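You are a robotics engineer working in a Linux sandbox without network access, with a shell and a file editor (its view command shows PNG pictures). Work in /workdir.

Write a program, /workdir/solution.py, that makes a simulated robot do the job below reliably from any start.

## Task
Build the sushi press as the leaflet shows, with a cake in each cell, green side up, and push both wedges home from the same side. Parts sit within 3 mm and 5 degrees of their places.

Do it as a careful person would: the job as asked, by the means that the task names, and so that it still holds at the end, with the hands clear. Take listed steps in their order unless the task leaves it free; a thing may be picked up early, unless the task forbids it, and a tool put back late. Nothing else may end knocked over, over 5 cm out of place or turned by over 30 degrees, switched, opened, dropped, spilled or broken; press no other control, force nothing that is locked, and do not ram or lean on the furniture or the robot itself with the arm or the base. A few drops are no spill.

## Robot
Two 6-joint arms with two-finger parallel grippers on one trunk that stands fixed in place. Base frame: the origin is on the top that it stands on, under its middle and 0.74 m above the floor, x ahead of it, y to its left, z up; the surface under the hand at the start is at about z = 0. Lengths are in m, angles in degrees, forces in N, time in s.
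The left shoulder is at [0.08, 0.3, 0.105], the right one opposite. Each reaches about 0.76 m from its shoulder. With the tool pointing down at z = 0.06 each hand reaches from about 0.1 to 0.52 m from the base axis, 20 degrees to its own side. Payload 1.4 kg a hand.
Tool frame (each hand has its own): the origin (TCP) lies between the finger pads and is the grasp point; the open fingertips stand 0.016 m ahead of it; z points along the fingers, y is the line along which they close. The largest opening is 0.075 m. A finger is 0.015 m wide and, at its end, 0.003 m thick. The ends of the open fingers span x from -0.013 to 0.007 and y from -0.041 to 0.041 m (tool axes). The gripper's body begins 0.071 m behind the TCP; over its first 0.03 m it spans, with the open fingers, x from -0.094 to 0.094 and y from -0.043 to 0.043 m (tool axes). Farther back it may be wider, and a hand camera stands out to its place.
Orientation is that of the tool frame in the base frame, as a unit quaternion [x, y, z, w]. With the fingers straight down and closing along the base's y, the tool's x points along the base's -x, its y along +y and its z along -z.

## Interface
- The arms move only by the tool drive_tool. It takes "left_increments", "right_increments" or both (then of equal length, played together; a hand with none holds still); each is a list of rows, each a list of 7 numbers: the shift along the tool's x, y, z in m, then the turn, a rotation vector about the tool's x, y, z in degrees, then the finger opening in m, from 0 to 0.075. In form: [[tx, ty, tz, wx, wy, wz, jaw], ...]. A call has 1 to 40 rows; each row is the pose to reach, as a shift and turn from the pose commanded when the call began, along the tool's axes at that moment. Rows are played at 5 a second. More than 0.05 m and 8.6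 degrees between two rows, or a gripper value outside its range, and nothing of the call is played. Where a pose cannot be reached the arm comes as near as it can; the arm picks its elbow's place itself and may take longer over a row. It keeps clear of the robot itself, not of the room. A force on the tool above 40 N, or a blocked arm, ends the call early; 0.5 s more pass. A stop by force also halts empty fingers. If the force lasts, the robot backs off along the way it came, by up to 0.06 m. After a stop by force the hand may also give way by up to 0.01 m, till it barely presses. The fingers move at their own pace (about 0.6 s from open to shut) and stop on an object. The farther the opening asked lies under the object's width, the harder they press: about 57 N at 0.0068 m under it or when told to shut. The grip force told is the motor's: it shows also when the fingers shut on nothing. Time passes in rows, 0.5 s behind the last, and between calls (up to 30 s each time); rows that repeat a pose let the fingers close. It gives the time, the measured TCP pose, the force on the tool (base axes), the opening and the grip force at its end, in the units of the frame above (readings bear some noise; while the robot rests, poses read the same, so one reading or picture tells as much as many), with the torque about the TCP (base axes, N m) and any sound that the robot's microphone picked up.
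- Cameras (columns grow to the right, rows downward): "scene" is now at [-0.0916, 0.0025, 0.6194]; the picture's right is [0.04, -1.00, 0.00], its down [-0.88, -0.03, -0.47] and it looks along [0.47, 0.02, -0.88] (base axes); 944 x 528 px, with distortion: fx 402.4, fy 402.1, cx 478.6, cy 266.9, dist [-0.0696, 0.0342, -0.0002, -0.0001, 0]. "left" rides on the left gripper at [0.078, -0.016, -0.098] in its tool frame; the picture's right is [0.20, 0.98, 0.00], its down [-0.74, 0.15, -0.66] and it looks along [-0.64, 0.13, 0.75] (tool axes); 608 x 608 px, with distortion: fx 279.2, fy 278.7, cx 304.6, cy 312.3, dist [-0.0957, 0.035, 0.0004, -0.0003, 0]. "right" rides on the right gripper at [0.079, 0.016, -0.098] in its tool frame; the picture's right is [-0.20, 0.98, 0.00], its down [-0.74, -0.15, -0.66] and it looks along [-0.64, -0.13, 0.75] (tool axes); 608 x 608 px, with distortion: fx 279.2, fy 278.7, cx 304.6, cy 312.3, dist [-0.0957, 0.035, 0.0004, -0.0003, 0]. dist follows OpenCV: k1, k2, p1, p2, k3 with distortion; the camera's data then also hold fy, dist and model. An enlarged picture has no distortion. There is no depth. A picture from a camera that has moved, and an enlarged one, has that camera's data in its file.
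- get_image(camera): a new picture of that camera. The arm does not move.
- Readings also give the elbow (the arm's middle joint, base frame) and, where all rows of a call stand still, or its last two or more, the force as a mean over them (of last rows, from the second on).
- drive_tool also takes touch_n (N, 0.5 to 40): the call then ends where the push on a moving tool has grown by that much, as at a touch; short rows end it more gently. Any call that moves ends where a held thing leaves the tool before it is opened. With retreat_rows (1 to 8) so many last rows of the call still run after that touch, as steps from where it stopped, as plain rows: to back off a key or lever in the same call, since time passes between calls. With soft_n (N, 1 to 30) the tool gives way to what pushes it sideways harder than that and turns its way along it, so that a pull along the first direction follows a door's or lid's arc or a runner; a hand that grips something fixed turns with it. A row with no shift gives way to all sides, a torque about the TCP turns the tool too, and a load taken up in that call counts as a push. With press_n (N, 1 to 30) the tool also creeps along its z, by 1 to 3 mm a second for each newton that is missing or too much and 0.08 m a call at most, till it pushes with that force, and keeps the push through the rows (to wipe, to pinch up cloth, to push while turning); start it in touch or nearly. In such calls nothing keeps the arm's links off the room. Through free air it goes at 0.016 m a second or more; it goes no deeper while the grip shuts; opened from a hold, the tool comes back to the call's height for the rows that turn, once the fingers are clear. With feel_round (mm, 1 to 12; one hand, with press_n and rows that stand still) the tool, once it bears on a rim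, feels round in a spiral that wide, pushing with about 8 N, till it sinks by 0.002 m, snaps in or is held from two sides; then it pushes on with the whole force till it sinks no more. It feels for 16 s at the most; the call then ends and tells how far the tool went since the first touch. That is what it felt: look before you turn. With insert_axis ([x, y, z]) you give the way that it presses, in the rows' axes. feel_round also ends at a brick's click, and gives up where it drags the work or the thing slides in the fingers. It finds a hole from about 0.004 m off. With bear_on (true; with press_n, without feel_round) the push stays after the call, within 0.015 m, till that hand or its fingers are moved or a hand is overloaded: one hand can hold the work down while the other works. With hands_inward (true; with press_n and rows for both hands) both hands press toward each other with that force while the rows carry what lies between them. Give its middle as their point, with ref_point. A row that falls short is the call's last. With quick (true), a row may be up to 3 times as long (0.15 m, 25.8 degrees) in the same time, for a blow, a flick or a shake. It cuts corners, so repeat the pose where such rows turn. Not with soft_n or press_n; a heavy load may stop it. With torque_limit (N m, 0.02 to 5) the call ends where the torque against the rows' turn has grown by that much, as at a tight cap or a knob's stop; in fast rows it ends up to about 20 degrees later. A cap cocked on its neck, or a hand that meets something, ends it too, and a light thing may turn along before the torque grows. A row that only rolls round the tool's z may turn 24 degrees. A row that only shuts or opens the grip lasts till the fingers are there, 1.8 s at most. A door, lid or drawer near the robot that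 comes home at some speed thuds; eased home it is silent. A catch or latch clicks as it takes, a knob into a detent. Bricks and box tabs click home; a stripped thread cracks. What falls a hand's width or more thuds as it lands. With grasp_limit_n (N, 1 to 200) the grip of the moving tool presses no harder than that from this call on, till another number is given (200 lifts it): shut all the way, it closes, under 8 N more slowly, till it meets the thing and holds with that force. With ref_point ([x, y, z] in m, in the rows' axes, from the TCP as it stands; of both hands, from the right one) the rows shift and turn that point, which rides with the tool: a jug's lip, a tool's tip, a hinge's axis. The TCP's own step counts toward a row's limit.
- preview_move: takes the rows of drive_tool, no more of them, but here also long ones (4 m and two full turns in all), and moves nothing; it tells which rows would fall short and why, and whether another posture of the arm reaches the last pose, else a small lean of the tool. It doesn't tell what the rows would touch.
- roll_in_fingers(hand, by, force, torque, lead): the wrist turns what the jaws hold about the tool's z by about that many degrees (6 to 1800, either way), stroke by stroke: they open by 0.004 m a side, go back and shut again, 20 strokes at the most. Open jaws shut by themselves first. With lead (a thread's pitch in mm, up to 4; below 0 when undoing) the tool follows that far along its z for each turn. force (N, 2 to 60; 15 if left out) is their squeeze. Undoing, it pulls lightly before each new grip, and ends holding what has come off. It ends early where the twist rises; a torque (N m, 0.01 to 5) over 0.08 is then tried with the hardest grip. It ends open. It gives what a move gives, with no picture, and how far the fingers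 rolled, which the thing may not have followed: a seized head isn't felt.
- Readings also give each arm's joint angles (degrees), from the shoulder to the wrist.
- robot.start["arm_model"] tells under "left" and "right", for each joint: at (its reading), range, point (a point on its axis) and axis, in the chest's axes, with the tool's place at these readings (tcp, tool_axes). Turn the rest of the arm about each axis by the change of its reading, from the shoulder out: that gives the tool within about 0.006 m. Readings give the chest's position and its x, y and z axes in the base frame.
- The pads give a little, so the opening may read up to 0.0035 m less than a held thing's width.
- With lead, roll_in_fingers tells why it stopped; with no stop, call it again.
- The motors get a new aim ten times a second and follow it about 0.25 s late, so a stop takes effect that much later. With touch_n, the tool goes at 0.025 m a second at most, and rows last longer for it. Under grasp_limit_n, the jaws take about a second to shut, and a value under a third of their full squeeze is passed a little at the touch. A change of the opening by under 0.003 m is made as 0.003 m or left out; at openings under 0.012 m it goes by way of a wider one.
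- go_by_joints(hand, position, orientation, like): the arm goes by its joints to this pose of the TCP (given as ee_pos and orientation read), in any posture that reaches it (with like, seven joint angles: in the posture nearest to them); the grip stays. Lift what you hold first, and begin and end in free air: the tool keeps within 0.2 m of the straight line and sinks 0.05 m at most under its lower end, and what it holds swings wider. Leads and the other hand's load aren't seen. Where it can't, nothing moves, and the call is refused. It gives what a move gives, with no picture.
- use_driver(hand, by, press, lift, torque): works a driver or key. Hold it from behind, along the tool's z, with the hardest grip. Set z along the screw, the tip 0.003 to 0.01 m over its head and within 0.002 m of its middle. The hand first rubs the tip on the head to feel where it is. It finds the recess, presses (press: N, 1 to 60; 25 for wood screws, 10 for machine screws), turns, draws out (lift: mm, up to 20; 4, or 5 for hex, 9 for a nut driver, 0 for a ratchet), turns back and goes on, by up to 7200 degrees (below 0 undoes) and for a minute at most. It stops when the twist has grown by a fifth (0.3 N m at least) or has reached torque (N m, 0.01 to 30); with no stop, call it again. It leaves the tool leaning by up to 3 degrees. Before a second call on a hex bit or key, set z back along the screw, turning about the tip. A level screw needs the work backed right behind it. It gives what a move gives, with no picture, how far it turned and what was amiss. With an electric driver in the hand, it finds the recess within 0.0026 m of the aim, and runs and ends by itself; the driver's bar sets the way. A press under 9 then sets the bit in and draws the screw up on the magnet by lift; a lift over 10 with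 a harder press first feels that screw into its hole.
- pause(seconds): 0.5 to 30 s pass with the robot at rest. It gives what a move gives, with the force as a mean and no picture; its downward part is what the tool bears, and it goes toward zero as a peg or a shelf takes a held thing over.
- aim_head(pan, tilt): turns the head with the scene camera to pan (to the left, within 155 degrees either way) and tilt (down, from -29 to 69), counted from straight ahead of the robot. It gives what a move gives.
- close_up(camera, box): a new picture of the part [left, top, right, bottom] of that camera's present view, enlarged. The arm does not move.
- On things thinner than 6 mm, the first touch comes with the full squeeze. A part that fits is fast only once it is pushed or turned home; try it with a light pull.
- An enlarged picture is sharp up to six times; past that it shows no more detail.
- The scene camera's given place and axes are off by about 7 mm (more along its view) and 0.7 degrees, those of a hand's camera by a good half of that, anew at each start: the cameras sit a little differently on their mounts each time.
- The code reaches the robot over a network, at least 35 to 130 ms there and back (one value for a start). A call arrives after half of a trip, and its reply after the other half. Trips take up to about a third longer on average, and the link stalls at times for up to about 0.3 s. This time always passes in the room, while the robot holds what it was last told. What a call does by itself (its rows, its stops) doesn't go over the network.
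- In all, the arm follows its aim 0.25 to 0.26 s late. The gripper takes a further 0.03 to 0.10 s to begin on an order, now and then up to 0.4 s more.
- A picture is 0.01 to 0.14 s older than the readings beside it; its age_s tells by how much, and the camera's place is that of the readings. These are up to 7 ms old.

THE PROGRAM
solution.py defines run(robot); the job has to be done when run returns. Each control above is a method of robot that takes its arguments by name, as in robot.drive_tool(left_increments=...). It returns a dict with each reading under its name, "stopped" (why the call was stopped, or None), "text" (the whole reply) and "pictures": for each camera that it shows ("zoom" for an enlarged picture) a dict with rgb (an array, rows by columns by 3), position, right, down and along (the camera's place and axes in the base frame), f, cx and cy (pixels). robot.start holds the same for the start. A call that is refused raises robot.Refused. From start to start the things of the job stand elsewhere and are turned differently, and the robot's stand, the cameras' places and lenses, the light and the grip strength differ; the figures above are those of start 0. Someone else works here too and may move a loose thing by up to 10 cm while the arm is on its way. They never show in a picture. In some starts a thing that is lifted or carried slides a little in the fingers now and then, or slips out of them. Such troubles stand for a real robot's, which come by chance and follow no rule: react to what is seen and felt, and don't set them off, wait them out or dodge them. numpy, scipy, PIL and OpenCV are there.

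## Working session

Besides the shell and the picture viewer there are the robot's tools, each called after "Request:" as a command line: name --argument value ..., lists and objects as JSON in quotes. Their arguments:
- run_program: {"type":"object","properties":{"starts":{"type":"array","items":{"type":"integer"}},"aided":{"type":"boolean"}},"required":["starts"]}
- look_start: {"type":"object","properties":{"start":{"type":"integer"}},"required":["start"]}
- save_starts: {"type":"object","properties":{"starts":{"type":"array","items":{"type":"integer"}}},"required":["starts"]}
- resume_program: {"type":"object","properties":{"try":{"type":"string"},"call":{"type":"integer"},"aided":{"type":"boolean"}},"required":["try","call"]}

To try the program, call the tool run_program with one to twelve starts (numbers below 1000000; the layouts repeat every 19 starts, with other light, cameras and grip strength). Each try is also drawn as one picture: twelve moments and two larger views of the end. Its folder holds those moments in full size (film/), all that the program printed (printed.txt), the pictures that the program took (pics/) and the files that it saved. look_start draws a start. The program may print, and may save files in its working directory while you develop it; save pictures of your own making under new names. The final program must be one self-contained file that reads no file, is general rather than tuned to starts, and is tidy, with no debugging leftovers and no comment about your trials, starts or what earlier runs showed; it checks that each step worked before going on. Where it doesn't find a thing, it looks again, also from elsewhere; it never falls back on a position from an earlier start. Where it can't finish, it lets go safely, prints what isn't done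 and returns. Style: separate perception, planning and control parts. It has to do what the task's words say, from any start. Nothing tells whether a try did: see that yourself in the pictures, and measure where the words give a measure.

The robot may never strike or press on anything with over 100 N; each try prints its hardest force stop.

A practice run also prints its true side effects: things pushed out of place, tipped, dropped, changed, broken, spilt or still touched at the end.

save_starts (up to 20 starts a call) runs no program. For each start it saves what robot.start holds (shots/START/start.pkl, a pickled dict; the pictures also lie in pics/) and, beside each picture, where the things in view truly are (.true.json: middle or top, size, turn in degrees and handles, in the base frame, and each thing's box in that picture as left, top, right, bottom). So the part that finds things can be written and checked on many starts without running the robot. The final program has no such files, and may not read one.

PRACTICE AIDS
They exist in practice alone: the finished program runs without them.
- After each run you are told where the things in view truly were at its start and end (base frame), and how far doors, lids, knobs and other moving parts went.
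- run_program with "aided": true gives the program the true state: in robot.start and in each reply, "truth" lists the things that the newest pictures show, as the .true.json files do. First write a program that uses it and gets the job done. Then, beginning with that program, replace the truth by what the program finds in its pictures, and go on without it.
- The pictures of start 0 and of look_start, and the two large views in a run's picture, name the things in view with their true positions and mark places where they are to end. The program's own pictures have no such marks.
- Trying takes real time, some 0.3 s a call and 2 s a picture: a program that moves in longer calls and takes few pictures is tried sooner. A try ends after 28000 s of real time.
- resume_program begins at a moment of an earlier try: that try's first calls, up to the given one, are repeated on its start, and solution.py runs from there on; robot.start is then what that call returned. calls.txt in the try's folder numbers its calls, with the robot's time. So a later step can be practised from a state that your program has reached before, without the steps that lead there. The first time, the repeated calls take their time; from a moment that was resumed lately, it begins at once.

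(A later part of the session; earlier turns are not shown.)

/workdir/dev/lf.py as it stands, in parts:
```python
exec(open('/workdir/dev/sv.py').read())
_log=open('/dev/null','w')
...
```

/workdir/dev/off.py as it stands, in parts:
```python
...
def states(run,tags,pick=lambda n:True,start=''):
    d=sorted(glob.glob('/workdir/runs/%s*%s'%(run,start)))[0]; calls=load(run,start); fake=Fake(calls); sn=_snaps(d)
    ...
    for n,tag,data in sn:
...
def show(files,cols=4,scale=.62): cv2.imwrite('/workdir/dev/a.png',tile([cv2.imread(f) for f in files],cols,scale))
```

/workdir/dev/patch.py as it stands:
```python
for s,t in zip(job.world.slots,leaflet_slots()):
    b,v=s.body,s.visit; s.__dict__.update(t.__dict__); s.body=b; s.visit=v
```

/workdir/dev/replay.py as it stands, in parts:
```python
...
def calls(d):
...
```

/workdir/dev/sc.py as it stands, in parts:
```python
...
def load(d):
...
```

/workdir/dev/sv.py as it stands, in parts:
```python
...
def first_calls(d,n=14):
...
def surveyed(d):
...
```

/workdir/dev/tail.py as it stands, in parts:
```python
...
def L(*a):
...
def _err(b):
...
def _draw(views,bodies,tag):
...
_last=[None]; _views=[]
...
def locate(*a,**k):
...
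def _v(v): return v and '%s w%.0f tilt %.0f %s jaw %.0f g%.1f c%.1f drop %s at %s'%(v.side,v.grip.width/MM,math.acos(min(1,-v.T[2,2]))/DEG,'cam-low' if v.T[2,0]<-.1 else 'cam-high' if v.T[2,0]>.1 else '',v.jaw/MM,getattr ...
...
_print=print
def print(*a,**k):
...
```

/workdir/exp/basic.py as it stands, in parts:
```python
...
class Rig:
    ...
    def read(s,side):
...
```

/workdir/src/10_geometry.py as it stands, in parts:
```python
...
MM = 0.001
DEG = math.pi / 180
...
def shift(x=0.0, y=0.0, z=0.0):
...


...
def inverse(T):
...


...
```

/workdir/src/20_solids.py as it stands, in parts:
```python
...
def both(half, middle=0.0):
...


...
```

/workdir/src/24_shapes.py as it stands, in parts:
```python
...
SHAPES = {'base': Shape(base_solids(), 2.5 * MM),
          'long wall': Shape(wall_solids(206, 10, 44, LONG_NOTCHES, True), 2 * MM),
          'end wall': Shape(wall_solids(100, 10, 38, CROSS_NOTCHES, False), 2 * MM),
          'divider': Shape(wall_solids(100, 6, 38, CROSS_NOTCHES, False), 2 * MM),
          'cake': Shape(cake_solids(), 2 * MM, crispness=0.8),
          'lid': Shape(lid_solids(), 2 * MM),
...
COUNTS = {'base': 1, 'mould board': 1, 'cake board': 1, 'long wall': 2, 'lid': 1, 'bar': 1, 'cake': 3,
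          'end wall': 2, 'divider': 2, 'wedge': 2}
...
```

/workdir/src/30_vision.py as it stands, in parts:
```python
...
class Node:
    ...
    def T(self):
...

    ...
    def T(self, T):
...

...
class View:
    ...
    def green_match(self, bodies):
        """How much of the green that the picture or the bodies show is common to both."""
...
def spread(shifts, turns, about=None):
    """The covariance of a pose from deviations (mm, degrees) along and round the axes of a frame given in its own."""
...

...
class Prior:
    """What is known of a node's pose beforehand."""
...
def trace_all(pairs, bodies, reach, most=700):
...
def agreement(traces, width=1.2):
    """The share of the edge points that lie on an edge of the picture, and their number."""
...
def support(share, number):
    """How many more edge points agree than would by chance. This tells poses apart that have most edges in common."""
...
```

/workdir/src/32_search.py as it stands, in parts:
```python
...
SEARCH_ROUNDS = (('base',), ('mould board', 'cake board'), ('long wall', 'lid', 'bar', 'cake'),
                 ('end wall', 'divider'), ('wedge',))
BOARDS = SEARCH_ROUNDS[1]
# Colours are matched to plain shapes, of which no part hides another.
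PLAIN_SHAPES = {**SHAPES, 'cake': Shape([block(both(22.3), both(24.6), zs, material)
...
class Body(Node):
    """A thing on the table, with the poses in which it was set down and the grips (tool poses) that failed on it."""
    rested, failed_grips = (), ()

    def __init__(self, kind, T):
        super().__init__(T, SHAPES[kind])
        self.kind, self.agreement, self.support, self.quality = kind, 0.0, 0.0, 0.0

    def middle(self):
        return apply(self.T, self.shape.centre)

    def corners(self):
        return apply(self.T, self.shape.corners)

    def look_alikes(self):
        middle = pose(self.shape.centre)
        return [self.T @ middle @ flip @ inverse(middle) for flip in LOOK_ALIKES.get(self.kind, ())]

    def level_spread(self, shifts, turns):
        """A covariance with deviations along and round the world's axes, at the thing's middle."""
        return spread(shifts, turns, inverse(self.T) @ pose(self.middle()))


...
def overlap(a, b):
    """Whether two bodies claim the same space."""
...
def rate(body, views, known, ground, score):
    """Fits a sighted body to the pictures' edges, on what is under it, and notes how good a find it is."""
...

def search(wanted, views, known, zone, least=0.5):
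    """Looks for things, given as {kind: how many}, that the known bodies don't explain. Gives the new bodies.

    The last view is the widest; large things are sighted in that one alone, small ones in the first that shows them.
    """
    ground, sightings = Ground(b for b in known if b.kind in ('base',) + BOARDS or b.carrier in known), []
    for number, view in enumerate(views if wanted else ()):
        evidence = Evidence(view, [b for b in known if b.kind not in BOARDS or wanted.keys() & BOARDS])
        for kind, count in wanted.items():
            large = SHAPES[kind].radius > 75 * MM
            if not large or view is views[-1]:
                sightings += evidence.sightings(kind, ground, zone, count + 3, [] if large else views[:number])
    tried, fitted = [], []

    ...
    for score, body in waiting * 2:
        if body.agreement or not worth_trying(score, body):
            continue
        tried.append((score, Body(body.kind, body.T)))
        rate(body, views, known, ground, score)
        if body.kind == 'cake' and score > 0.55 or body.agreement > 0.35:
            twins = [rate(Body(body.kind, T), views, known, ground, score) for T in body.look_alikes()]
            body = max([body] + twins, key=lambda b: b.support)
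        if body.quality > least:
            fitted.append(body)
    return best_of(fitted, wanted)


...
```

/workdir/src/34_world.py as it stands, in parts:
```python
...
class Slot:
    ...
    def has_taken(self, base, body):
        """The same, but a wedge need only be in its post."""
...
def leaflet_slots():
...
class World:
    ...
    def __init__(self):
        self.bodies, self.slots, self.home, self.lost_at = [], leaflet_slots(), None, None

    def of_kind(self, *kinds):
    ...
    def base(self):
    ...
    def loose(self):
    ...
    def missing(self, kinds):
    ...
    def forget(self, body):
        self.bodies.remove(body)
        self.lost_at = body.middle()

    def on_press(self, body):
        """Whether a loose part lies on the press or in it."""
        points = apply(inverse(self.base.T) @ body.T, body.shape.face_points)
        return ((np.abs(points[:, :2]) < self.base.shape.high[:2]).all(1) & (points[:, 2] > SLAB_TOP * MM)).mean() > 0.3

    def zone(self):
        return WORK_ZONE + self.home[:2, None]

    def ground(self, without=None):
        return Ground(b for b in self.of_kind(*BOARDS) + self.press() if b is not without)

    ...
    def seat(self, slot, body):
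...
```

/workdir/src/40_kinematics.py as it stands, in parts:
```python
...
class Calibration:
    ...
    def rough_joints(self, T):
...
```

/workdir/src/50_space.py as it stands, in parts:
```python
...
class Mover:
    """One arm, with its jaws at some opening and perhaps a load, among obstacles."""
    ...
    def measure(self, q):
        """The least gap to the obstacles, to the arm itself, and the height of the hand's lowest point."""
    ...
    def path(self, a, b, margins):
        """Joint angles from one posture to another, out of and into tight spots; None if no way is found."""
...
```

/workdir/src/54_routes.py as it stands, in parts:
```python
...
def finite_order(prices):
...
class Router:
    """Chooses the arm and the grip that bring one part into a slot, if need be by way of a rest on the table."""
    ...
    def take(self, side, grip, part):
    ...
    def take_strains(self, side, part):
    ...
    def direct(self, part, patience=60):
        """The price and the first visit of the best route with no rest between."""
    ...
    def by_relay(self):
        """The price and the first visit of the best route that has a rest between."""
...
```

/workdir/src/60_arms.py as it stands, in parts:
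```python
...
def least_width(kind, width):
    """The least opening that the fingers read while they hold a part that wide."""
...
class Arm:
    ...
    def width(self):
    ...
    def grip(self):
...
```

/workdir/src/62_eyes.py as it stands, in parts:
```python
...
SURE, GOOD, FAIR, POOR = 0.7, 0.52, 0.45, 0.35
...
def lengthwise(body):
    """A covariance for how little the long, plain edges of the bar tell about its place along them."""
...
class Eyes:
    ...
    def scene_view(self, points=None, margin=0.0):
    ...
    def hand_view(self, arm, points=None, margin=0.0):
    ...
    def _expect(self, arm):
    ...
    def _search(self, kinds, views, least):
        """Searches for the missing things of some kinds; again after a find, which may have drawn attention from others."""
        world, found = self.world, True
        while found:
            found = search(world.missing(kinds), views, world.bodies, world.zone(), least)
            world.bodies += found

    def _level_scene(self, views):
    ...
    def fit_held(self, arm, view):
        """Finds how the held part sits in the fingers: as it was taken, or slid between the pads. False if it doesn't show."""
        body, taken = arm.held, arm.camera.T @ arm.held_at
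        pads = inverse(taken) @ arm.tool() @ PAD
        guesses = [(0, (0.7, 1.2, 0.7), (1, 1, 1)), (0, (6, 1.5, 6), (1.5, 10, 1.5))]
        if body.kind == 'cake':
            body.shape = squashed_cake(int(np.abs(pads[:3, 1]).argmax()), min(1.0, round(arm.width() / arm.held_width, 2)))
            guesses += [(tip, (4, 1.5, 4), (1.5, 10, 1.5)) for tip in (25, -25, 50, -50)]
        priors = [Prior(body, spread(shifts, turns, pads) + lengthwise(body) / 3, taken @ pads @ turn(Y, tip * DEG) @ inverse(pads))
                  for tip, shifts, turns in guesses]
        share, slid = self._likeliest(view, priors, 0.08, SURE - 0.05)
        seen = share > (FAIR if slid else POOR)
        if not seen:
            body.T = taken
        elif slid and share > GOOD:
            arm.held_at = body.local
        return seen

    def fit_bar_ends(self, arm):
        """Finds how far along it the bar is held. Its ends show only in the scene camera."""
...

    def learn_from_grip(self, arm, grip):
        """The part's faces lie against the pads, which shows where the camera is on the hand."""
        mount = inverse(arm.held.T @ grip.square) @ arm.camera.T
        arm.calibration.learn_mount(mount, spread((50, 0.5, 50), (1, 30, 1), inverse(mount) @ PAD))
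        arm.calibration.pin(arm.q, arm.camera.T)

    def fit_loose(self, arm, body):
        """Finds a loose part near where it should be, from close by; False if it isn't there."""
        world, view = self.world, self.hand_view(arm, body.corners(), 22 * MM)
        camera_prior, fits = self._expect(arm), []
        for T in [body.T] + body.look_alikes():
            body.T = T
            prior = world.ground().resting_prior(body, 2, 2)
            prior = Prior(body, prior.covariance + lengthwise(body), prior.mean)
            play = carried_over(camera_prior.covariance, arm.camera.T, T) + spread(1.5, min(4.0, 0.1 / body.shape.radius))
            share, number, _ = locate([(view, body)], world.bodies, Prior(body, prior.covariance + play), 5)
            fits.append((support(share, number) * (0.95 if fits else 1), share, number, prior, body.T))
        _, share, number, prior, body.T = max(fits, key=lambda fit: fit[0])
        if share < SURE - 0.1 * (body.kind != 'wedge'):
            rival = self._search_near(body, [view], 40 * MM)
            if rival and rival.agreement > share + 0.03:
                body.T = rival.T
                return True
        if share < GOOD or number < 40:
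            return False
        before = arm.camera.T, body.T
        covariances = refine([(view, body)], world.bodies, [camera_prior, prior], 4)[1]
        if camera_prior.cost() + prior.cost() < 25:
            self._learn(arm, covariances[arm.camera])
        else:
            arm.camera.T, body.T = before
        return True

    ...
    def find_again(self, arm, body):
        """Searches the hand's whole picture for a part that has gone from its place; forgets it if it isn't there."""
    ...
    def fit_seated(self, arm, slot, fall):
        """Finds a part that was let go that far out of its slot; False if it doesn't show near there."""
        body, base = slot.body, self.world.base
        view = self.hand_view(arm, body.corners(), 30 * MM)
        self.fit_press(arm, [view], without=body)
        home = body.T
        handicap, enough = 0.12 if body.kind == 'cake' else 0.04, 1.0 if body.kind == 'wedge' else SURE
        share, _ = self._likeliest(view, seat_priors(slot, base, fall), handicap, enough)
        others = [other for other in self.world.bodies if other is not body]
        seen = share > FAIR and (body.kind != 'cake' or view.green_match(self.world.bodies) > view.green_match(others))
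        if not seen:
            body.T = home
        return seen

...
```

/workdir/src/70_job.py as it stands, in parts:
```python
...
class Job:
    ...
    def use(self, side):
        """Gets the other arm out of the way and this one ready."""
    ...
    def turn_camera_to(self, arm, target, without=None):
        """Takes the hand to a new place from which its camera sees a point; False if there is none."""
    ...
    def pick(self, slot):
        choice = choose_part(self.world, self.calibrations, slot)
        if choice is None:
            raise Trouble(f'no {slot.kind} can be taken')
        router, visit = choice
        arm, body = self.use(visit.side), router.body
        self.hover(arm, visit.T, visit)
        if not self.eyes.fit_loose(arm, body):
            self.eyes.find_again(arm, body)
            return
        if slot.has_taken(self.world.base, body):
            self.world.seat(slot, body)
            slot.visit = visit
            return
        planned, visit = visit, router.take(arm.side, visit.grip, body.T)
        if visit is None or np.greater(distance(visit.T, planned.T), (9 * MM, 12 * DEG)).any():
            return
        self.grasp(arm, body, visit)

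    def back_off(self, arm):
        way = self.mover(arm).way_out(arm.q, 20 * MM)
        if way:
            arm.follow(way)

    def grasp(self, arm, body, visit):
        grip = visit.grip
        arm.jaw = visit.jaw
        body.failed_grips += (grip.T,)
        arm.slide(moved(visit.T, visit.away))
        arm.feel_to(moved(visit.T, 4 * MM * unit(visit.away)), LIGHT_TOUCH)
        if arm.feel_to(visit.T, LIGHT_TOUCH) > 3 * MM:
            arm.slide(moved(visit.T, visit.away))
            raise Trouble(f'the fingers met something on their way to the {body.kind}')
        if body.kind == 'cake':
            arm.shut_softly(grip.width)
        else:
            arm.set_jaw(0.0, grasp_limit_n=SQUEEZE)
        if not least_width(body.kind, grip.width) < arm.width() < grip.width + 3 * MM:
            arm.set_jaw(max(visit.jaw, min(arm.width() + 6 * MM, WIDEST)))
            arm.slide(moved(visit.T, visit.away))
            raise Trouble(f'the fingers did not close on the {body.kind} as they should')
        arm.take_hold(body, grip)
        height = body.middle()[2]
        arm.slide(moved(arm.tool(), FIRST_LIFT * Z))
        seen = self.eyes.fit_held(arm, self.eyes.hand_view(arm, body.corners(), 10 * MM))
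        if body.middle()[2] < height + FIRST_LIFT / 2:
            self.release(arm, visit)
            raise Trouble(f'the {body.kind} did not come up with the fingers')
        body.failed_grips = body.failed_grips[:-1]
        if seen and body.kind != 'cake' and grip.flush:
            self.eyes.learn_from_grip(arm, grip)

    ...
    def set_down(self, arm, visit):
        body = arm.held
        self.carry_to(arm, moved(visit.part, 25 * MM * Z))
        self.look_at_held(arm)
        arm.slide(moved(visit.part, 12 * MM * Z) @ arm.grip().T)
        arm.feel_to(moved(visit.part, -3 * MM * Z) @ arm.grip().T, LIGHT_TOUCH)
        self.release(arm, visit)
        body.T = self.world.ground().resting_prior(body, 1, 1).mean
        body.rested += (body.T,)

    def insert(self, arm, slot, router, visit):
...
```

View /workdir/dev/a.png

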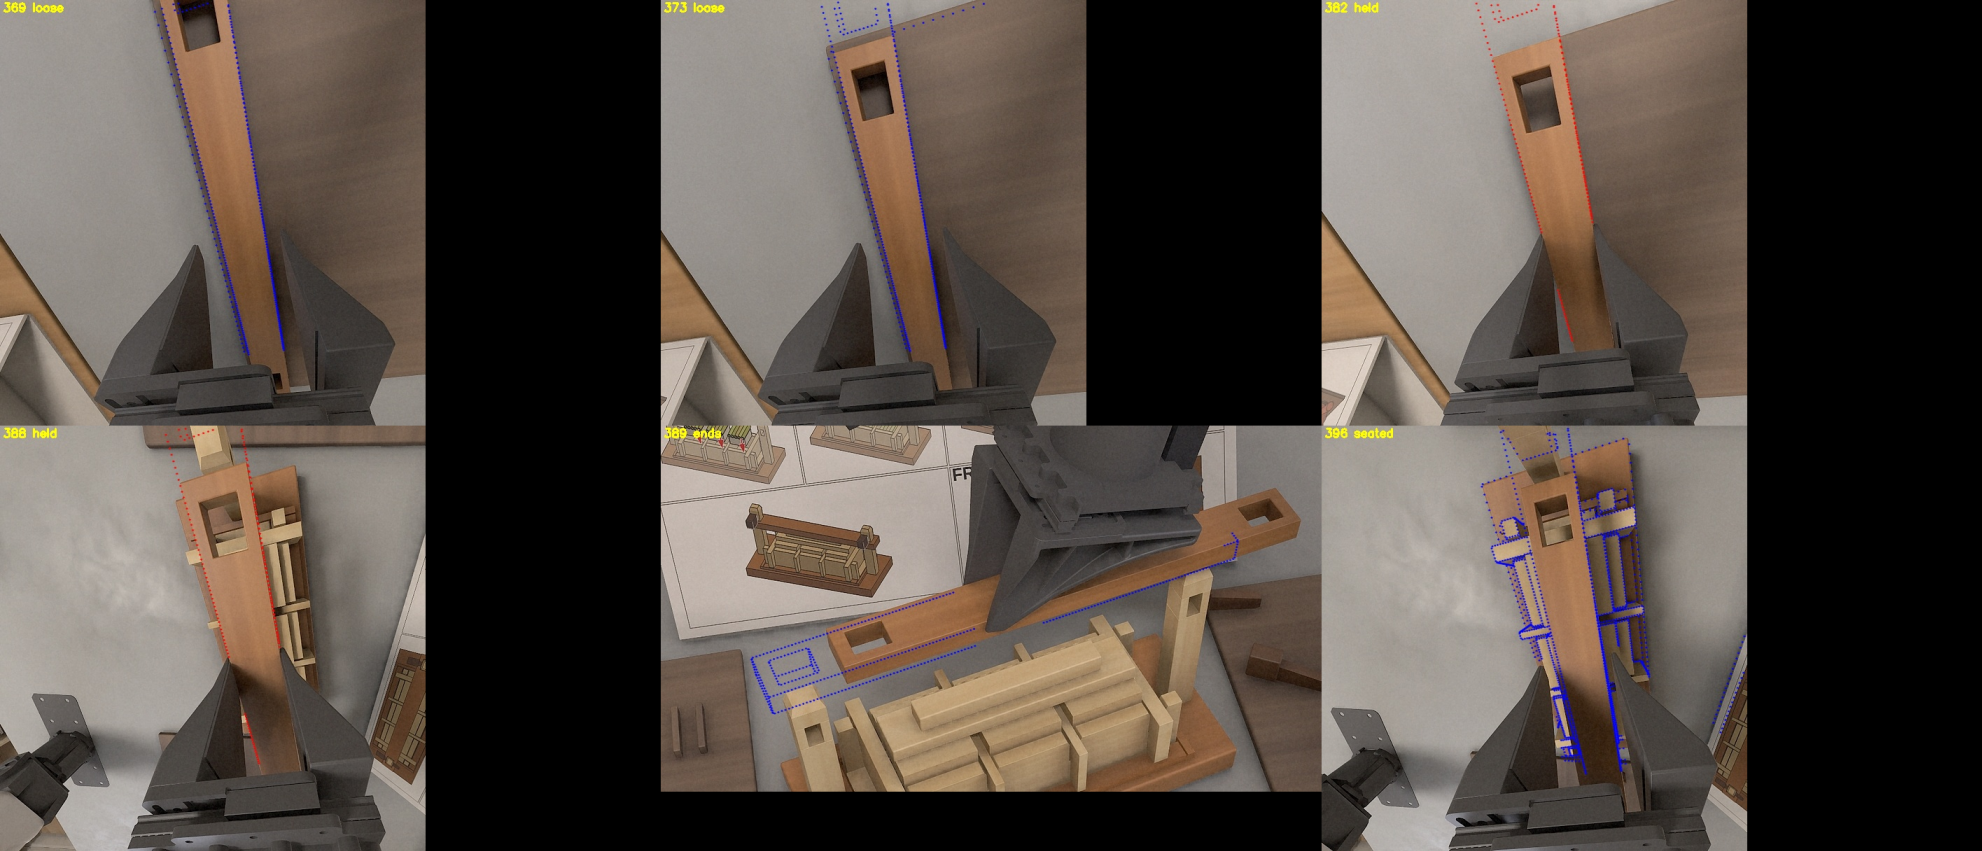

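```bash
cd /workdir && python3 - <<'E'
import glob,re,collections
st=collections.defaultdict(list)
for f in sorted(glob.glob('runs/03[4-7]*/dev.txt')):
    name=''
    for l in open(f):
        m=re.search(r'PICK (?:left |right |far |near |middle )?(long wall|end wall|divider|cake|lid|bar|wedge)',l)
        if m: name=m.group(1)
        m=re.search(r'seated (True|False) ([\d.]+)/(\d+)',l)
        if m and 'start12' not in f: st[name].append((float(m.group(2)),m.group(1)[0]))
for k,v in st.items(): print(k,len(v),' '.join('%.2f%s'%(a,'' if b=='T' else 'F') for a,b in sorted(v)[:14]))
E
cat dev/bf.py | head -30; grep -n "fit_bar_ends\|lengthwise" src/*.py dev/tail.py
```

```text
long wall 40 0.63 0.75 0.76 0.76 0.76 0.76 0.77 0.77 0.77 0.77 0.77 0.78 0.79 0.79
end wall 45 0.44 0.54 0.72 0.72 0.74 0.75 0.75 0.76 0.76 0.77 0.78 0.80 0.80 0.82
divider 38 0.62 0.74 0.75 0.75 0.76 0.77 0.77 0.78 0.79 0.79 0.79 0.80 0.80 0.80
cake 56 0.11 0.13 0.14 0.16 0.16 0.18 0.19 0.19 0.19 0.19 0.19 0.19 0.19 0.20
lid 17 0.63 0.66 0.68 0.70 0.72 0.72 0.72 0.74 0.74 0.74 0.74 0.75 0.76 0.78
bar 17 0.66 0.68 0.69 0.73 0.76 0.77 0.77 0.78 0.78 0.78 0.79 0.80 0.81 0.82
wedge 119 0.31 0.33 0.33 0.34 0.35 0.36 0.39 0.39 0.39 0.39 0.44 0.59 0.60 0.60
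exec(open('/workdir/dev/off.py').read())
_log=open('/dev/null','w'); _draw=lambda *a:None
def rel(job,body):
    b=job.world.base; t=[t for t in _truth[0] if t['name']=='cross bar'][0]; bs=[t for t in _truth[0] if t['name']=='sushi press base'][0]
    return ((body.middle()-b.middle()*(1,1,0))-(np.array(t['centre'])-np.array(bs['centre'])*(1,1,0)))@b.T[:3,:3]/MM
for run,start in [r.split('_') for r in sys.argv[1:]]:
    k=0
    for n,tag,job,extra in states(run,'fit_held',start=start):
        arm=job.arms[extra[0].side]; body=arm.held
        if body.kind!='bar' or job.rig.robot.calls[n][1].get('camera')!='scene': continue
        k+=1
        if k>2: break
        _n[0]=n-2; hv=job.eyes.hand_view(arm,body.corners()); sv=job.eyes.scene_view(body.corners())
        w=job.world; T0=body.T; C0=job.eyes.scene.T
        out=['%s %s #%d before %s'%(run,start[5:],n,rel(job,body))]
        s,m,_=locate([(hv,body)],w.bodies,Prior(body,spread((3,1.5,3),2)),4); out.append('hand %.2f %s'%(s,rel(job,body))); body.T=T0
        s,m,_=locate([(sv,body)],w.bodies,Prior(body,spread((5,5,5),2)),4); out.append('scene %.2f %s'%(s,rel(job,body))); body.T=T0
        s,m,_=locate([(sv,b) for b in w.press()],w.bodies,Prior(job.eyes.scene,carried_over(spread(5,0.6),w.base.T,C0)),4)
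        out.append('press %.2f shift %s'%(s,(apply(C0@inverse(job.eyes.scene.T),body.middle())-body.middle())@w.base.T[:3,:3]/MM))
        s,m,_=locate([(sv,body)],w.bodies,Prior(body,spread((5,5,5),2)),4); out.append('scene %.2f %s'%(s,rel(job,body))); body.T=T0
        _print(*out)
_print([t['size'] for t in _truth[0] if t['name'] in('cross bar','sushi press base')])
src/62_eyes.py:28:def lengthwise(body):
src/62_eyes.py:232:        priors = [Prior(body, spread(shifts, turns, pads) + lengthwise(body) / 3, taken @ pads @ turn(Y, tip * DEG) @ inverse(pads))
src/62_eyes.py:242:    def fit_bar_ends(self, arm):
src/62_eyes.py:246:        share, number, _ = locate([(view, bar)], self.world.bodies, Prior(bar, spread(2, 1) + lengthwise(bar)), 4)
src/62_eyes.py:263:            prior = Prior(body, prior.covariance + lengthwise(body), prior.mean)
src/70_job.py:271:                self.eyes.fit_bar_ends(arm)
dev/tail.py:75:_wrap(Eyes,'fit_bar_ends',lambda s,r,c,arm:(L('    ends',_last[0],(arm.held.middle()-c)/MM,_err(arm.held),'base',_err(s.world.base)),_draw(_views[-1:],[arm.held],'ends')),lambda s,arm:arm.held.middle())
```

```bash
cd /workdir && python3 - <<'E'
import sys; sys.path.insert(0,'dev'); from ed import *
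sub('src/62_eyes.py','''def lengthwise(body):
    """A covariance for how little the long, plain edges of the bar tell about its place along them."""
    return spread((12 * (body.kind == 'bar'), 0, 0), 0)


''','',
'''        body, taken = arm.held, arm.camera.T @ arm.held_at
''','''        body = arm.held
        body.T = arm.camera.T @ arm.held_at
        if body.kind == 'bar':
            self.fit_bar_ends(body, view)
        taken, arm.held_at = body.T, body.local
''',
"spread(shifts, turns, pads) + lengthwise(body) / 3,","spread(shifts, turns, pads),",
'''        camera_prior, fits = self._expect(arm), []
''','''        camera_prior, fits = self._expect(arm), []
        if body.kind == 'bar':
            self.fit_bar_ends(body, view)
''',
'''            prior = Prior(body, prior.covariance + lengthwise(body), prior.mean)
''','',
'''        home = body.T
        handicap,''','''        home = body.T
        if body.kind == 'bar':
            self.fit_bar_ends(body, view)
        handicap,''',
"        seen = share > FAIR and (body.kind != 'cake' or view.green_match(self.world.bodies) > view.green_match(others))",
"""        seen = share > (GOOD + 0.05 if body.kind == 'bar' else FAIR)
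        seen &= body.kind != 'cake' or view.green_match(self.world.bodies) > view.green_match(others)""")
s=open('src/62_eyes.py').read()
a=s.index('    def fit_bar_ends'); b=s.index('    def learn_from_grip')
s=s[:a]+'''    def fit_bar_ends(self, bar, view):
        """Shifts the bar along itself to where its ends and holes show. Its long, plain edges would agree anywhere."""
        before, pairs, bodies = bar.T, [(view, bar)], self.world.bodies
        locate(pairs, bodies, Prior(bar, spread((0.3, 3, 3), 1.2)), 2)
        aligned = bar.T

        def gain(along):
            bar.T = aligned @ shift(x=along)
            return support(*agreement(trace_all(pairs, bodies, 4, 2000), 2.0)) - abs(along) / (4 * MM)
        bar.T = aligned @ shift(x=max(np.arange(-60, 61, 1.5) * MM, key=gain))
        share, number, _ = locate(pairs, bodies, Prior(bar, spread(1, 0.5)), 1)
        bar.T = before @ shift(x=(inverse(before) @ bar.T)[0, 3] * (share > GOOD and number > 60))

'''+s[b:]
open('src/62_eyes.py','w').write(s)
sub('src/70_job.py',"                self.eyes.fit_bar_ends(arm)","                self.eyes.fit_bar_ends(arm.held, self.eyes.scene_view(arm.held.corners(), 40 * MM))")
sub('dev/tail.py',"lambda s,r,c,arm:(L('    ends',_last[0],(arm.held.middle()-c)/MM,_err(arm.held),'base',_err(s.world.base)),_draw(_views[-1:],[arm.held],'ends')),lambda s,arm:arm.held.middle())",
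 "lambda s,r,c,b,v:(L('    ends',_last[0],(b.middle()-c)/MM,_err(b),'base',_err(s.world.base)),_draw([v],[b],'ends')),lambda s,b,v:b.middle())")
E
sed -n 55,125p dev/tail.py | cut -c1-260
```

```text
    f=getattr(cls,name)
    def g(s,*a,**k):
        c=before(s,*a,**k) if before else None
        r=f(s,*a,**k)
        if after: after(s,r,c,*a,**k)
        return r
    setattr(cls,name,g)
_last=[None]; _views=[]
_locate=locate
def locate(*a,**k):
    r=_locate(*a,**k); _last[0]='%.2f/%d'%r[:2]; return r
_wrap(Eyes,'hand_view',lambda s,r,c,*a,**k:_views.append(r) or _views.__delitem__(slice(0,-5)))
_wrap(Eyes,'scene_view',lambda s,r,c,*a,**k:_views.append(r) or _views.__delitem__(slice(0,-5)))
def _a(s,r,c,arm,views,without=None):
    L('    press',arm.side,r,_last[0],'cam moved',_tw(inverse(c)@arm.camera.T),'mount',arm.calibration.state[12:15]/MM,'sd',np.sqrt(np.diag(arm.calibration.covariance)[12:15])/MM)
    if without is None: _draw(views,s.world.bodies,'press')
_wrap(Eyes,'fit_press',_a,lambda s,arm,*a,**k:arm.camera.T)
def _a(s,r,c,arm,view):
    P=inverse(arm.tool()@PAD); L('    held',r,_last[0],'moved',_tw(P@arm.held.T@inverse(P@c)),'w %.1f'%(arm.width()/MM),_err(arm.held))
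    _draw([view],[arm.held],'held')
_wrap(Eyes,'fit_bar_ends',lambda s,r,c,b,v:(L('    ends',_last[0],(b.middle()-c)/MM,_err(b),'base',_err(s.world.base)),_draw([v],[b],'ends')),lambda s,b,v:b.middle())
_wrap(Eyes,'fit_held',_a,lambda s,arm,view:arm.held.T)
def _a(s,r,c,arm,body):
    L('    loose',body.kind,r,_last[0],'moved',_tw(inverse(c[0])@body.T),'cam',_tw(inverse(c[1])@arm.camera.T),_err(body)); _draw(_views[-1:],s.world.bodies,'loose')
_wrap(Eyes,'fit_loose',_a,lambda s,arm,body:(body.T,arm.camera.T))
def _a(s,r,c,arm,slot,fall):
    o,a=slot.offset(s.world.base,slot.body); L('    seated',r,_last[0],o/MM,_true_off(slot,s.world),'%.1f deg'%(a/DEG),_err(slot.body)); _draw(_views[-1:],s.world.bodies,'seated')
_wrap(Eyes,'fit_seated',_a)
_wrap(Eyes,'fit_pushed_press',lambda s,r,c,arm,view:(L('    pushed',r,_last[0],'wedge by',(arm.held.middle()-c)/MM),_draw([view],s.world.bodies,'pushed')),lambda s,arm,view:arm.held.middle())
_wrap(Eyes,'check_press',lambda s,r,c,*a:L('    check moved' if r else '    check',r,_last[0],_tw(inverse(c)@s.world.base.T)),lambda s,*a:s.world.base.T)
def _a(s,r,c,*a):
    L('  survey: missing',s.world.missing(COUNTS),'cam',_tw(inverse(s.scene_prior.mean)@s.scene.T))
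    for b in s.world.bodies: L('      %-11s q%.2f'%(b.kind,b.quality),b.middle()/MM,'tilt %.0f'%(math.acos(min(1,b.T[2,2]))/DEG),_err(b))
    _draw(_views[-5:],s.world.bodies,'survey')
_wrap(Eyes,'survey',_a)
_wrap(Eyes,'search_missing',lambda s,r,c,arm:(L('    sweep missing',s.world.missing(RESTS)),_draw([r],s.world.bodies,'sweep')))
_wrap(Eyes,'find_again',lambda s,r,c,arm,b:(L('    find again',b in s.world.bodies,b.middle()/MM,_err(b)),_draw(_views[-1:],s.world.bodies,'again')))
def _v(v): return v and '%s w%.0f tilt %.0f %s jaw %.0f g%.1f c%.1f drop %s at %s'%(v.side,v.grip.width/MM,math.acos(min(1,-v.T[2,2]))/DEG,'cam-low' if v.T[2,0]<-.1 else 'cam-high' if v.T[2,0]>.1 else '',v.jaw/MM,getattr(v.grip,'cost',0),v.cost,v.drop,v.T[:3,3
_choose=choose_part
def choose_part(w,c,slot):
    r=_choose(w,c,slot); L('PICK',slot.name,r and _v(r[1]),r and (r[1].grip.askew/DEG if r[1].grip.askew.any() else '')); return r
_wrap(Router,'next_visit',lambda s,r,c,*a:L('PUT',_v(r)))
_wrap(Arm,'feel_to',lambda s,r,c,T,f:L('    feel_to left %.1f'%(r/MM),(s.tool()[:3,3]-T[:3,3])/MM,'%.1f deg'%(distance(s.tool(),T)[1]/DEG)))
_wrap(Arm,'set_jaw',lambda s,r,c,jaw,**k:k and L('    shut',k,'w %.1f'%(s.width()/MM),'N',s.rig.readings[s.side+'_gripper_force']))
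_wrap(Job,'__init__',lambda s,r,c,*a:_job.__setitem__(0,s))
import io
class _P(pickle.Pickler):
    def persistent_id(s,o):
        if isinstance(o,Shape): return next((k for k,v in SHAPES.items() if v is o),'cake')
        if isinstance(o,_Robot): return '@robot'
        if isinstance(o,type) and globals().get(o.__name__) is o: return '@'+o.__name__
        if isinstance(o,np.ndarray) and o.dtype==np.uint8 and o.ndim==3: return ('rgb',o.shape)
def _unsnap(data,robot):
    class U(pickle.Unpickler):
        def persistent_load(s,k):
            return np.broadcast_to(np.uint8(0),k[1]) if isinstance(k,tuple) else robot if k=='@robot' else globals()[k[1:]] if k[0]=='@' else SHAPES[k]
    return U(io.BytesIO(data)).load()
def _snap(tag,*extra):
    b=io.BytesIO(); _P(b).dump((_job[0],extra,_truth[0]))
    with open('snaps.pkl','ab') as f: pickle.dump((_n[0],tag,b.getvalue()),f)
def _snaps(d):
    f=open(d+'/snaps.pkl','rb'); out=[]
    while True:
        try: out.append(pickle.load(f))
        except EOFError: return out
_SNAP=[True]
for _name in ('fit_loose','find_again','fit_seated','fit_held','fit_press'):
    _wrap(Eyes,_name,None,lambda s,arm,*a,_name=_name,**k:_SNAP[0] and _snap(_name,arm,*[x for x in a if not isinstance(x,(View,list))]))
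for _name in ('pick','put'):
    _wrap(Job,_name,None,lambda s,*a,_name=_name:_SNAP[0] and _snap(_name,*a))
_print=print
```

```bash
cd /workdir && cat > dev/bf2.py <<'E'
exec(open('/workdir/dev/off.py').read())
_log=open('/dev/null','w'); _draw=lambda *a:None
def rel(job,body):
    b=job.world.base; t=[t for t in _truth[0] if t['name']=='cross bar'][0]; bs=[t for t in _truth[0] if t['name']=='sushi press base']
    if bs: job.bs=bs[0]
    d=(body.middle()-b.middle()*(1,1,0))-(np.array(t['centre'])-np.array(job.bs['centre'])*(1,1,0))
    return d@body.T[:3,0]/MM
for d in sorted(glob.glob('/workdir/runs/03[67]_*')):
    run,start=os.path.basename(d).split('_'); out=[]; seen=set()
    bs=[t for t in load(run,start)[0][2]['truth'] if t['name']=='sushi press base'][0]
    for n,tag,job,extra in states(run,'fit_loose fit_held',start=start):
        arm=job.arms[extra[0].side]; body=arm.held if tag=='fit_held' else extra[1]
        if body is None or body.kind!='bar': continue
        job.bs=bs; views=[]
        if tag not in seen: views.append((tag[4],job.eyes.hand_view(arm,body.corners()))); seen.add(tag)
        else:
            _n[0]=n
            if job.rig.robot.calls[n][1].get('camera')=='scene' and 's' not in seen: seen.add('s'); views.append(('s',job.eyes.scene_view(body.corners())))
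        for name,v in views:
            T0=body.T; r=[]; t=time.time()
            for k in (0,-20,20):
                body.T=T0@shift(x=k*MM); job.eyes.fit_bar_ends(body,v); r.append(rel(job,body))
            out.append('%s %s'%(name,np.round(r,1)))
    _print(run,start,*out,'%.1fs'%((time.time()-t)/3))
E
python3 dev/bf2.py 2>&1 | tail -15
```

```text
036 start0 l [  0.5 -11.3   2.7] h [1.3 1.3 1.3] 0.6s
036 start1 l [1.7 2.6 2.2] h [ 2.3  5.4 22.1] 0.6s
036 start10 l [4.2 4.9 4.7] h [5.2 5.1 5.2] 0.5s
036 start2 l [-2.7 -3.3  4.7] h [ 0.3  1.3 18.1] 0.6s
037 start11 l [-2.3 -1.4 -3.3] h [-2.8  1.8 -0.1] 0.7s
037 start12 l [-0.5 -0.5 -0.3] h [1.3 1.3 1.3] 0.5s
037 start13 l [-2.  -1.8 -2. ] h [-1.8 -1.1 -1.2] 0.5s
037 start14 l [ 9.5 -9.   6.4] h [ 0.1  0.1 -0.6] 0.6s
037 start15 l [1.4 2.3 2.9] h [1.7 2.3 0.8] 0.5s
037 start16 l [ 4.4 -5.7  2.3] h [ 2.7 -0.4  1.7] 0.6s
037 start17 0.7s
037 start18 l [ 0.9  0.5 -2.9] h [-0.4 -2.6 14.8] 0.6s
037 start9 l [6.9 0.7 1.6] h [ -1.4 -18.8   8.6] 0.6s
```

```bash
cd /workdir && python3 - <<'E'
import sys; sys.path.insert(0,'dev'); from ed import *
sub('src/62_eyes.py','''        body = arm.held
        body.T = arm.camera.T @ arm.held_at
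        if body.kind == 'bar':
            self.fit_bar_ends(body, view)
        taken, arm.held_at = body.T, body.local
''','''        body, taken = arm.held, arm.camera.T @ arm.held_at
''','''        camera_prior, fits = self._expect(arm), []
        if body.kind == 'bar':
            self.fit_bar_ends(body, view)
''','''        camera_prior, fits = self._expect(arm), []
        if body.kind == 'bar':
            self.fit_bar_ends(body)
''','''        if body.kind == 'bar':
            self.fit_bar_ends(body, view)
        handicap,''','''        if body.kind == 'bar':
            self.fit_bar_ends(body)
        handicap,''',
'''    def fit_bar_ends(self, bar, view):
        """Shifts the bar along itself to where its ends and holes show. Its long, plain edges would agree anywhere."""
        before, pairs, bodies = bar.T, [(view, bar)], self.world.bodies
''','''    def fit_bar_ends(self, bar):
        """Shifts the bar along itself to where the scene camera shows its ends. The hand's camera sees little but its plain sides."""
        before, pairs, bodies = bar.T, [(self.scene_view(bar.corners(), 30 * MM), bar)], self.world.bodies
''','np.arange(-60, 61, 1.5)','np.arange(-100, 101, 2)',"locate(pairs, bodies, Prior(bar, spread(1, 0.5)), 1)","locate(pairs, bodies, Prior(bar, spread(1.3, 0.5)), 2)")
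sub('src/70_job.py',"                self.eyes.fit_bar_ends(arm.held, self.eyes.scene_view(arm.held.corners(), 40 * MM))",
"                self.eyes.fit_bar_ends(arm.held)\n                arm.held_at = arm.held.local")
sub('dev/tail.py',"lambda s,r,c,b,v:(L('    ends'","lambda s,r,c,b:(L('    ends'","_draw([v],[b],'ends')),lambda s,b,v:b.middle())","_draw(_views[-1:],[b],'ends')),lambda s,b:b.middle())")
E
cat > dev/bf2.py <<'E'
exec(open('/workdir/dev/off.py').read())
_log=open('/dev/null','w'); _draw=lambda *a:None
def rel(job,body):
    b=job.world.base; t=[t for t in _truth[0] if t['name']=='cross bar'][0]
    d=(body.middle()-b.middle()*(1,1,0))-(np.array(t['centre'])-np.array(job.bs['centre'])*(1,1,0))
    return d@body.T[:3,0]/MM
for d in sorted(glob.glob('/workdir/runs/03[67]_*')):
    run,start=os.path.basename(d).split('_'); out=[]
    bs=[t for t in load(run,start)[0][2]['truth'] if t['name']=='sushi press base'][0]
    for n,tag,job,extra in states(run,'fit_press',start=start):
        arm=job.arms[extra[0].side]; body=arm.held
        if body is None or body.kind!='bar': continue
        job.bs=bs
        if job.rig.robot.calls[n+1][1].get('camera')!='scene': continue
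        T0=body.T; r=[]; t=time.time()
        for k in (0,-20,20):
            _n[0]=n; body.T=T0@shift(x=k*MM); job.eyes.fit_bar_ends(body); r.append(rel(job,body))
        out.append('%s %s'%(np.round(r,1),_last[0]))
        if len(out)==2: break
    _print(run,start,*out,'%.1fs'%((time.time()-t)/3))
E
python3 dev/bf2.py 2>&1 | tail -15
```

```text
036 start0 [-2.5 -0.3 -0.2] 0.79/494 [0.7 0.2 0.2] 0.81/493 1.5s
036 start1 [-0.  -0.5 -0.6] 0.78/505 1.5s
036 start10 [0.8 0.7 0.6] 0.82/418 [0.5 0.5 0.6] 0.82/417 1.3s
036 start2 [0.8 0.8 0.8] 0.76/504 [1.1 0.6 0.7] 0.77/503 1.6s
037 start11 [ 0.2 -0.2 -0.3] 0.84/484 [-0.1 -0.  -0.1] 0.81/487 1.4s
037 start12 [0.6 0.4 0.4] 0.80/407 1.3s
037 start13 [2.  0.9 0.9] 0.77/311 [0.7 0.7 0.2] 0.77/308 1.3s
037 start14 [0.5 0.5 0.6] 0.76/497 [0.8 0.7 0.5] 0.80/497 1.4s
037 start15 [-1.1  0.3 -0.1] 0.81/371 [0.9 0.8 0.9] 0.86/375 1.3s
037 start16 [2.1 0.9 0.9] 0.79/484 [0.7 0.7 0.7] 0.78/477 1.4s
037 start17 1.5s
037 start18 [-0.2  0.4  0.4] 0.80/482 [0.  0.4 0.3] 0.81/488 1.4s
037 start9 [ 0.4  0.1 -0. ] 0.81/506 [-0.1 -0.1 -0.1] 0.83/505 1.4s
```

```bash
cd /workdir && python3 - <<'E'
import sys; sys.path.insert(0,'dev'); from ed import *
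sub('src/62_eyes.py',"        bar.T = aligned @ shift(x=max(np.arange(-100","        bar.T = before @ shift(x=max(np.arange(-100","locate(pairs, bodies, Prior(bar, spread(1.3, 0.5)), 2)","locate(pairs, bodies, Prior(bar, spread((5, 2, 2), 1)), 4)")
E
python3 dev/bf2.py 2>&1 | tail -15 | cut -c1-90
cat > dev/q3.py <<'E'
exec(open('/workdir/dev/off.py').read())
last=None
for n,tag,job,extra in states('037','pick',lambda n:n>=440,'start16'): last=n,job,extra
n,job,extra=last; w=job.world; slot=extra[0]
for b in w.loose(): _print(b.kind,b.middle()/MM,np.round(b.T[:3,:3],2),_err(b))
b=[b for b in w.loose() if b.kind=='wedge'][0]; r=Router(w,job.calibrations,b,slot)
s=r.take_strains('right',b.T); o=finite_order(s); _print(len(o))
cal=job.calibrations['right']
for i in o[:6]:
    g=r.grips[i]; q=cal.rough_joints(b.T@g.T); m=Mover(cal,r.spaces['right'],g.width+8*MM)
    _print('%.1f'%s[i],g.width,q/DEG,np.array(m.measure(q))/MM,_v(r.take('right',g,b.T)))
_print(r.direct(b.T),r.by_relay())
E
python3 dev/q3.py 2>&1 | tail -15
```

```text
036 start0 [-0.1 -0.1 -0.1] 0.79/494 [0.2 0.1 0.1] 0.79/493 1.6s
036 start1 [-0.5 -0.5 -0.5] 0.77/504 1.7s
036 start10 [0.7 0.7 0.7] 0.81/419 [0.5 0.5 0.5] 0.82/417 1.5s
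036 start2 [0.8 0.8 0.8] 0.77/504 [0.6 0.6 0.6] 0.78/503 1.7s
037 start11 [-0.2 -0.2 -0.2] 0.83/484 [-0.1 -0.1 -0.1] 0.81/488 1.5s
037 start12 [0.5 0.5 0.5] 0.78/407 1.5s
037 start13 [0.9 0.9 0.9] 0.77/309 [0.6 0.6 0.6] 0.78/309 1.4s
037 start14 [0.6 0.6 0.6] 0.74/497 [0.7 0.7 0.7] 0.79/497 1.6s
037 start15 [-0.2 -0.2 -0.2] 0.83/371 [0.9 0.9 0.9] 0.83/375 1.4s
037 start16 [0.9 0.9 0.9] 0.78/483 [0.7 0.7 0.7] 0.77/476 1.6s
037 start17 1.6s
037 start18 [0.4 0.4 0.4] 0.79/483 [0.3 0.3 0.3] 0.80/488 1.5s
037 start9 [0.1 0.1 0.1] 0.80/505 [-0.1 -0.1 -0.1] 0.80/504 1.5s
wedge [580.4 573.2   7. ] [[-0.   0.8 -0.7]
 [-0.   0.7  0.8]
 [ 1.   0.  -0. ]] err [ 269.4  489.2 -113. ] yaw -152/-91 tilt 90/7
0
(inf, None) (inf, None)
```

```bash
cd /workdir && python3 - <<'E'
import sys; sys.path.insert(0,'dev'); from ed import *
sub('src/32_search.py',"BOARDS = SEARCH_ROUNDS[1]\n","BOARDS, CROSS_WALLS = SEARCH_ROUNDS[1], SEARCH_ROUNDS[3]\n",
'''    """A thing on the table, with the poses in which it was set down and the grips (tool poses) that failed on it."""
    rested, failed_grips = (), ()
''','''    """A thing on the table, with the poses in which it was set down and the grips (tool poses) that failed on it.

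    Of a cross wall, `thickness` sums up what speaks for an end wall (above 0) or for a divider.
    """
    rested, failed_grips, thickness = (), (), 0.0
''',
"def search(wanted, views, known, zone, least=0.5):","def search(wanted, views, known, zone, least=0.5, refuted=()):",
'''    The last view is the widest; large things are sighted in that one alone, small ones in the first that shows them.
''','''    The last view is the widest; large things are sighted in that one alone, small ones in the first that shows them.
    A find counts less where the like of it has been refuted before.
''',
'''        if body.quality > least:
''','''        body.quality -= 0.1 * sum(other.kind == body.kind and overlap(body, other) for other in refuted)
        if body.quality > least:
''')
sub('src/34_world.py',"        self.bodies, self.slots, self.home, self.lost_at = [], leaflet_slots(), None, None",
"        self.bodies, self.refuted, self.slots, self.home, self.lost_at = [], [], leaflet_slots(), None, None",
'''        self.bodies.remove(body)
        self.lost_at = body.middle()
''','''        self.bodies.remove(body)
        self.refuted.append(body)
        self.lost_at = body.middle()

    def sort_cross_walls(self):
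        """Names the loose cross walls by their thickness, so that there are not too many of either kind."""
        walls = sorted((body for body in self.loose() if body.kind in CROSS_WALLS), key=lambda body: -body.thickness)
        thick, thin = (COUNTS[kind] - sum(body not in walls for body in self.of_kind(kind)) for kind in CROSS_WALLS)
        ends = np.clip(sum(body.thickness > 0 for body in walls), len(walls) - thin, thick)
        for rank, body in enumerate(walls):
            body.kind = CROSS_WALLS[int(rank >= ends)]
            body.shape = SHAPES[body.kind]
''')
sub('src/62_eyes.py','''        while found:
            found = search(world.missing(kinds), views, world.bodies, world.zone(), least)
            world.bodies += found
''','''        while found and world.missing(kinds):
            total = sum(world.missing(kinds).values())
            wanted = dict.fromkeys(kinds, total) if kinds == CROSS_WALLS else world.missing(kinds)
            found = search(wanted, views, world.bodies, world.zone() + (0.03, -0.03), least, world.refuted)[:total]
            world.bodies += found
            if kinds == CROSS_WALLS:
                self._gauge(found, views)

    def _gauge(self, walls, views, weight=1.0):
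        """End walls and dividers differ only in thickness, so each is fitted as both."""
        for wall in walls:
            others = [body for body in self.world.bodies if body is not wall]
            thick, thin = (rate(Body(kind, wall.T), views, others, self.world.ground(), 0.0) for kind in CROSS_WALLS)
            wall.thickness += weight * (thick.agreement - thin.agreement)
        self.world.sort_cross_walls()
''','''        if body.kind == 'bar':
            self.fit_bar_ends(body)
        for T in''','''        if body.kind == 'bar':
            self.fit_bar_ends(body)
        elif body.kind in CROSS_WALLS:
            self._gauge([body], [view], 2.0)
        for T in''')
sub('src/70_job.py','''        if choice is None:
            raise Trouble''','''        if choice is None:
            for body in self.world.loose():
                if body.kind == slot.kind:
                    self.look_again(body)
            raise Trouble''',
'''        if slot.has_taken(self.world.base, body):
            self.world.seat(slot, body)
            slot.visit = visit
            return
''','''        if body.kind != slot.kind:
            return
        if slot.has_taken(self.world.base, body):
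            self.world.seat(slot, body)
            slot.visit = visit
            return
''',
'''    def back_off(self, arm):''','''    def look_again(self, body):
        """Looks for a part from close by; forgets it if it isn't there."""
        arm = self.use('left' if body.middle()[1] > 0 else 'right')
        self.turn_camera_to(arm, body.middle(), body)
        self.eyes.find_again(arm, body)

    def back_off(self, arm):''',
'''        if not least_width(body.kind, grip.width) < arm.width() < grip.width + 3 * MM:
''','''        if not least_width(body.kind, grip.width) < arm.width() < grip.width + 3 * MM:
            if body.kind in CROSS_WALLS and grip.width < 12 * MM and 4 * MM < arm.width() < 11 * MM:
                body.thickness += np.sign(arm.width() - grip.width)
                self.world.sort_cross_walls()
''')
E
cat dev/sv.py; grep -n "WORK_ZONE" src/*.py; python3 - <<'E'
import json,glob
import numpy as np
P=[]
for f in sorted(glob.glob('/workdir/shots/*/pics/*scene*.true.json')):
    t=json.load(open(f)); t=t if isinstance(t,list) else t.get('things',t)
    b=[x for x in t if x['name']=='sushi press base'][0]['centre']
    for x in t:
        if x['name'] in('wedge','thick end wall','thin divider','knotweed sushi cake','cross bar','pressing lid','long mould wall'): P.append(np.array(x['centre'][:2])-b[:2])
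P=np.array(P); print(P.min(0),P.max(0),len(P))
E
```

```text
# offline survey on the recorded first pictures of runs
exec(open('/workdir/dev/off.py').read())
class Play:
    class Refused(Exception): pass
    def __init__(s,calls):
        s.calls=calls; s.i=0; c=calls[0]; s.start=dict(c[2],pictures={k:dict(p,rgb=cv2.imdecode(p['rgb'],1)) for k,p in c[2]['pictures'].items()})
    def __getattr__(s,name):
        def f(**kw):
            s.i+=1; c=s.calls[s.i]; assert c[0]==name,(c[0],name); _n[0]=s.i
            for t in c[2].get('truth') or []: _all[(t['name'],tuple(t['centre']))]=t
            _truth[0]=list(_all.values())
            return dict(c[2],pictures={'zoom':pic(c)}) if name=='close_up' else c[2]
        return f
_all={}
def first_calls(d,n=14):
    f=open(d+'/calls.pkl','rb'); return [pickle.load(f) for _ in range(n)]
def surveyed(d):
    _all.clear(); job=Job(Play(first_calls(d))); job.sweep=lambda *a:None; job.prepare(); return job
src/34_world.py:63:WORK_ZONE = np.array([(-0.40, 0.34), (-0.62, 0.62)])
src/34_world.py:110:        return WORK_ZONE + self.home[:2, None]
[-0.301 -0.525] [0.242 0.526] 245
```

```bash
cd /workdir && sed -i 's/world.zone() + (0.03, -0.03), least/world.zone() + ((0, 0), (0.03, -0.03)), least/' src/62_eyes.py && cat > dev/sv2.py <<'E'
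exec(open('/workdir/dev/sv.py').read())
_log=open('/dev/null','w'); _draw=lambda *a:None
NM={'wedge':'wedge','thick end wall':'end wall','thin divider':'divider','knotweed sushi cake':'cake','cross bar':'bar','pressing lid':'lid','long mould wall':'long wall'}
ds=[d for p in sys.argv[2:] for d in sorted(glob.glob('/workdir/runs/'+p))]
for d in ds[int(sys.argv[1])::2]:
    t0=time.time(); job=surveyed(d); w=job.world; tr=[t for t in first_calls(d,1)[0][2]['truth']]
    for t in _truth[0]:
        if not any(t['name']==u['name'] and np.linalg.norm(np.subtract(t['centre'],u['centre']))<.02 for u in tr): tr.append(t)
    off=w.base.middle()-[t for t in tr if t['name']=='sushi press base'][0]['centre']; out=[]
    for b in w.loose():
        m=[t for t in tr if t['name'] in NM and np.linalg.norm((b.middle()-off-t['centre'])[:2])<.016]
        if not m: out.append('FALSE %s q%.2f %s'%(b.kind,b.quality,(b.middle()/MM).round()))
        elif NM[m[0]['name']]!=b.kind: out.append('WRONG %s'%b.kind)
    _print(os.path.basename(d),'%.0fs'%(time.time()-t0),w.missing(COUNTS),' '.join('%s%+.2f'%(b.kind[0],b.thickness) for b in w.of_kind(*CROSS_WALLS)),*out,flush=True)
E
(python3 dev/sv2.py 0 '03[4-7]*' > /tmp/a0 2>&1 & python3 dev/sv2.py 1 '03[4-7]*' > /tmp/a1 2>&1; wait); cat /tmp/a0 /tmp/a1 | cut -c1-200
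```

```text
034_start1 39s {'cake board': 1} e+0.16 e+0.21 d-0.21 d-0.23 FALSE bar q0.54 [ 232. -478.    7.]
034_start3 56s {'wedge': 1} e+0.21 e+0.12 d-0.24 d-0.20
035_start0 37s {} e+0.18 d-0.22 d-0.21 e-0.03
035_start7 35s {} e+0.12 e+0.22 d-0.24 d-0.24
036_start0 39s {} e+0.19 d-0.21 d-0.21 e-0.02
036_start10 44s {'cake': 1} e+0.18 e+0.21 d-0.21 d-0.18
037_start11 39s {} e+0.15 e+0.20 d-0.21 d-0.26
037_start13 49s {'cake': 1, 'wedge': 1} e+0.20 d-0.18 d-0.18 e-0.14 WRONG long wall FALSE bar q0.50 [ 407. -699.   15.] FALSE end wall q0.70 [399.  14.  58.]
037_start15 60s {'lid': 1} e+0.25 e+0.23 d-0.24 d-0.24 FALSE bar q0.65 [ 318. -544.    7.]
037_start17 53s {'cake board': 1, 'lid': 1, 'wedge': 1} e+0.11 d-0.23 e-0.03 d-0.20
037_start9 21s {} e+0.19 d-0.23 d-0.23 e+0.02 FALSE bar q0.63 [ 322. -549.    7.]
034_start2 45s {'cake board': 1, 'lid': 1, 'bar': 1} e+0.19 e+0.21 d-0.23 d-0.30
034_start4 46s {} e+0.13 e+0.23 d-0.23 d-0.20
035_start10 50s {'cake': 2} e+0.21 e+0.21 d-0.22 d-0.19
035_start8 41s {} e+0.25 e+0.07 d-0.24 d-0.22
036_start1 41s {} e+0.15 e+0.21 d-0.20 d-0.22 FALSE bar q0.57 [ 227. -488.    7.]
036_start2 43s {'cake board': 1, 'bar': 1, 'cake': 1} e+0.19 e+0.21 d-0.24 d-0.29
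037_start12 47s {} e+0.20 e+0.25 d-0.22 d-0.23
037_start14 32s {} e+0.17 d-0.20 e+0.14 d-0.19
037_start16 46s {'wedge': 1} e+0.17 e+0.19 d-0.21 d-0.21
037_start18 36s {} e+0.14 e+0.24 d-0.24 d-0.24
```

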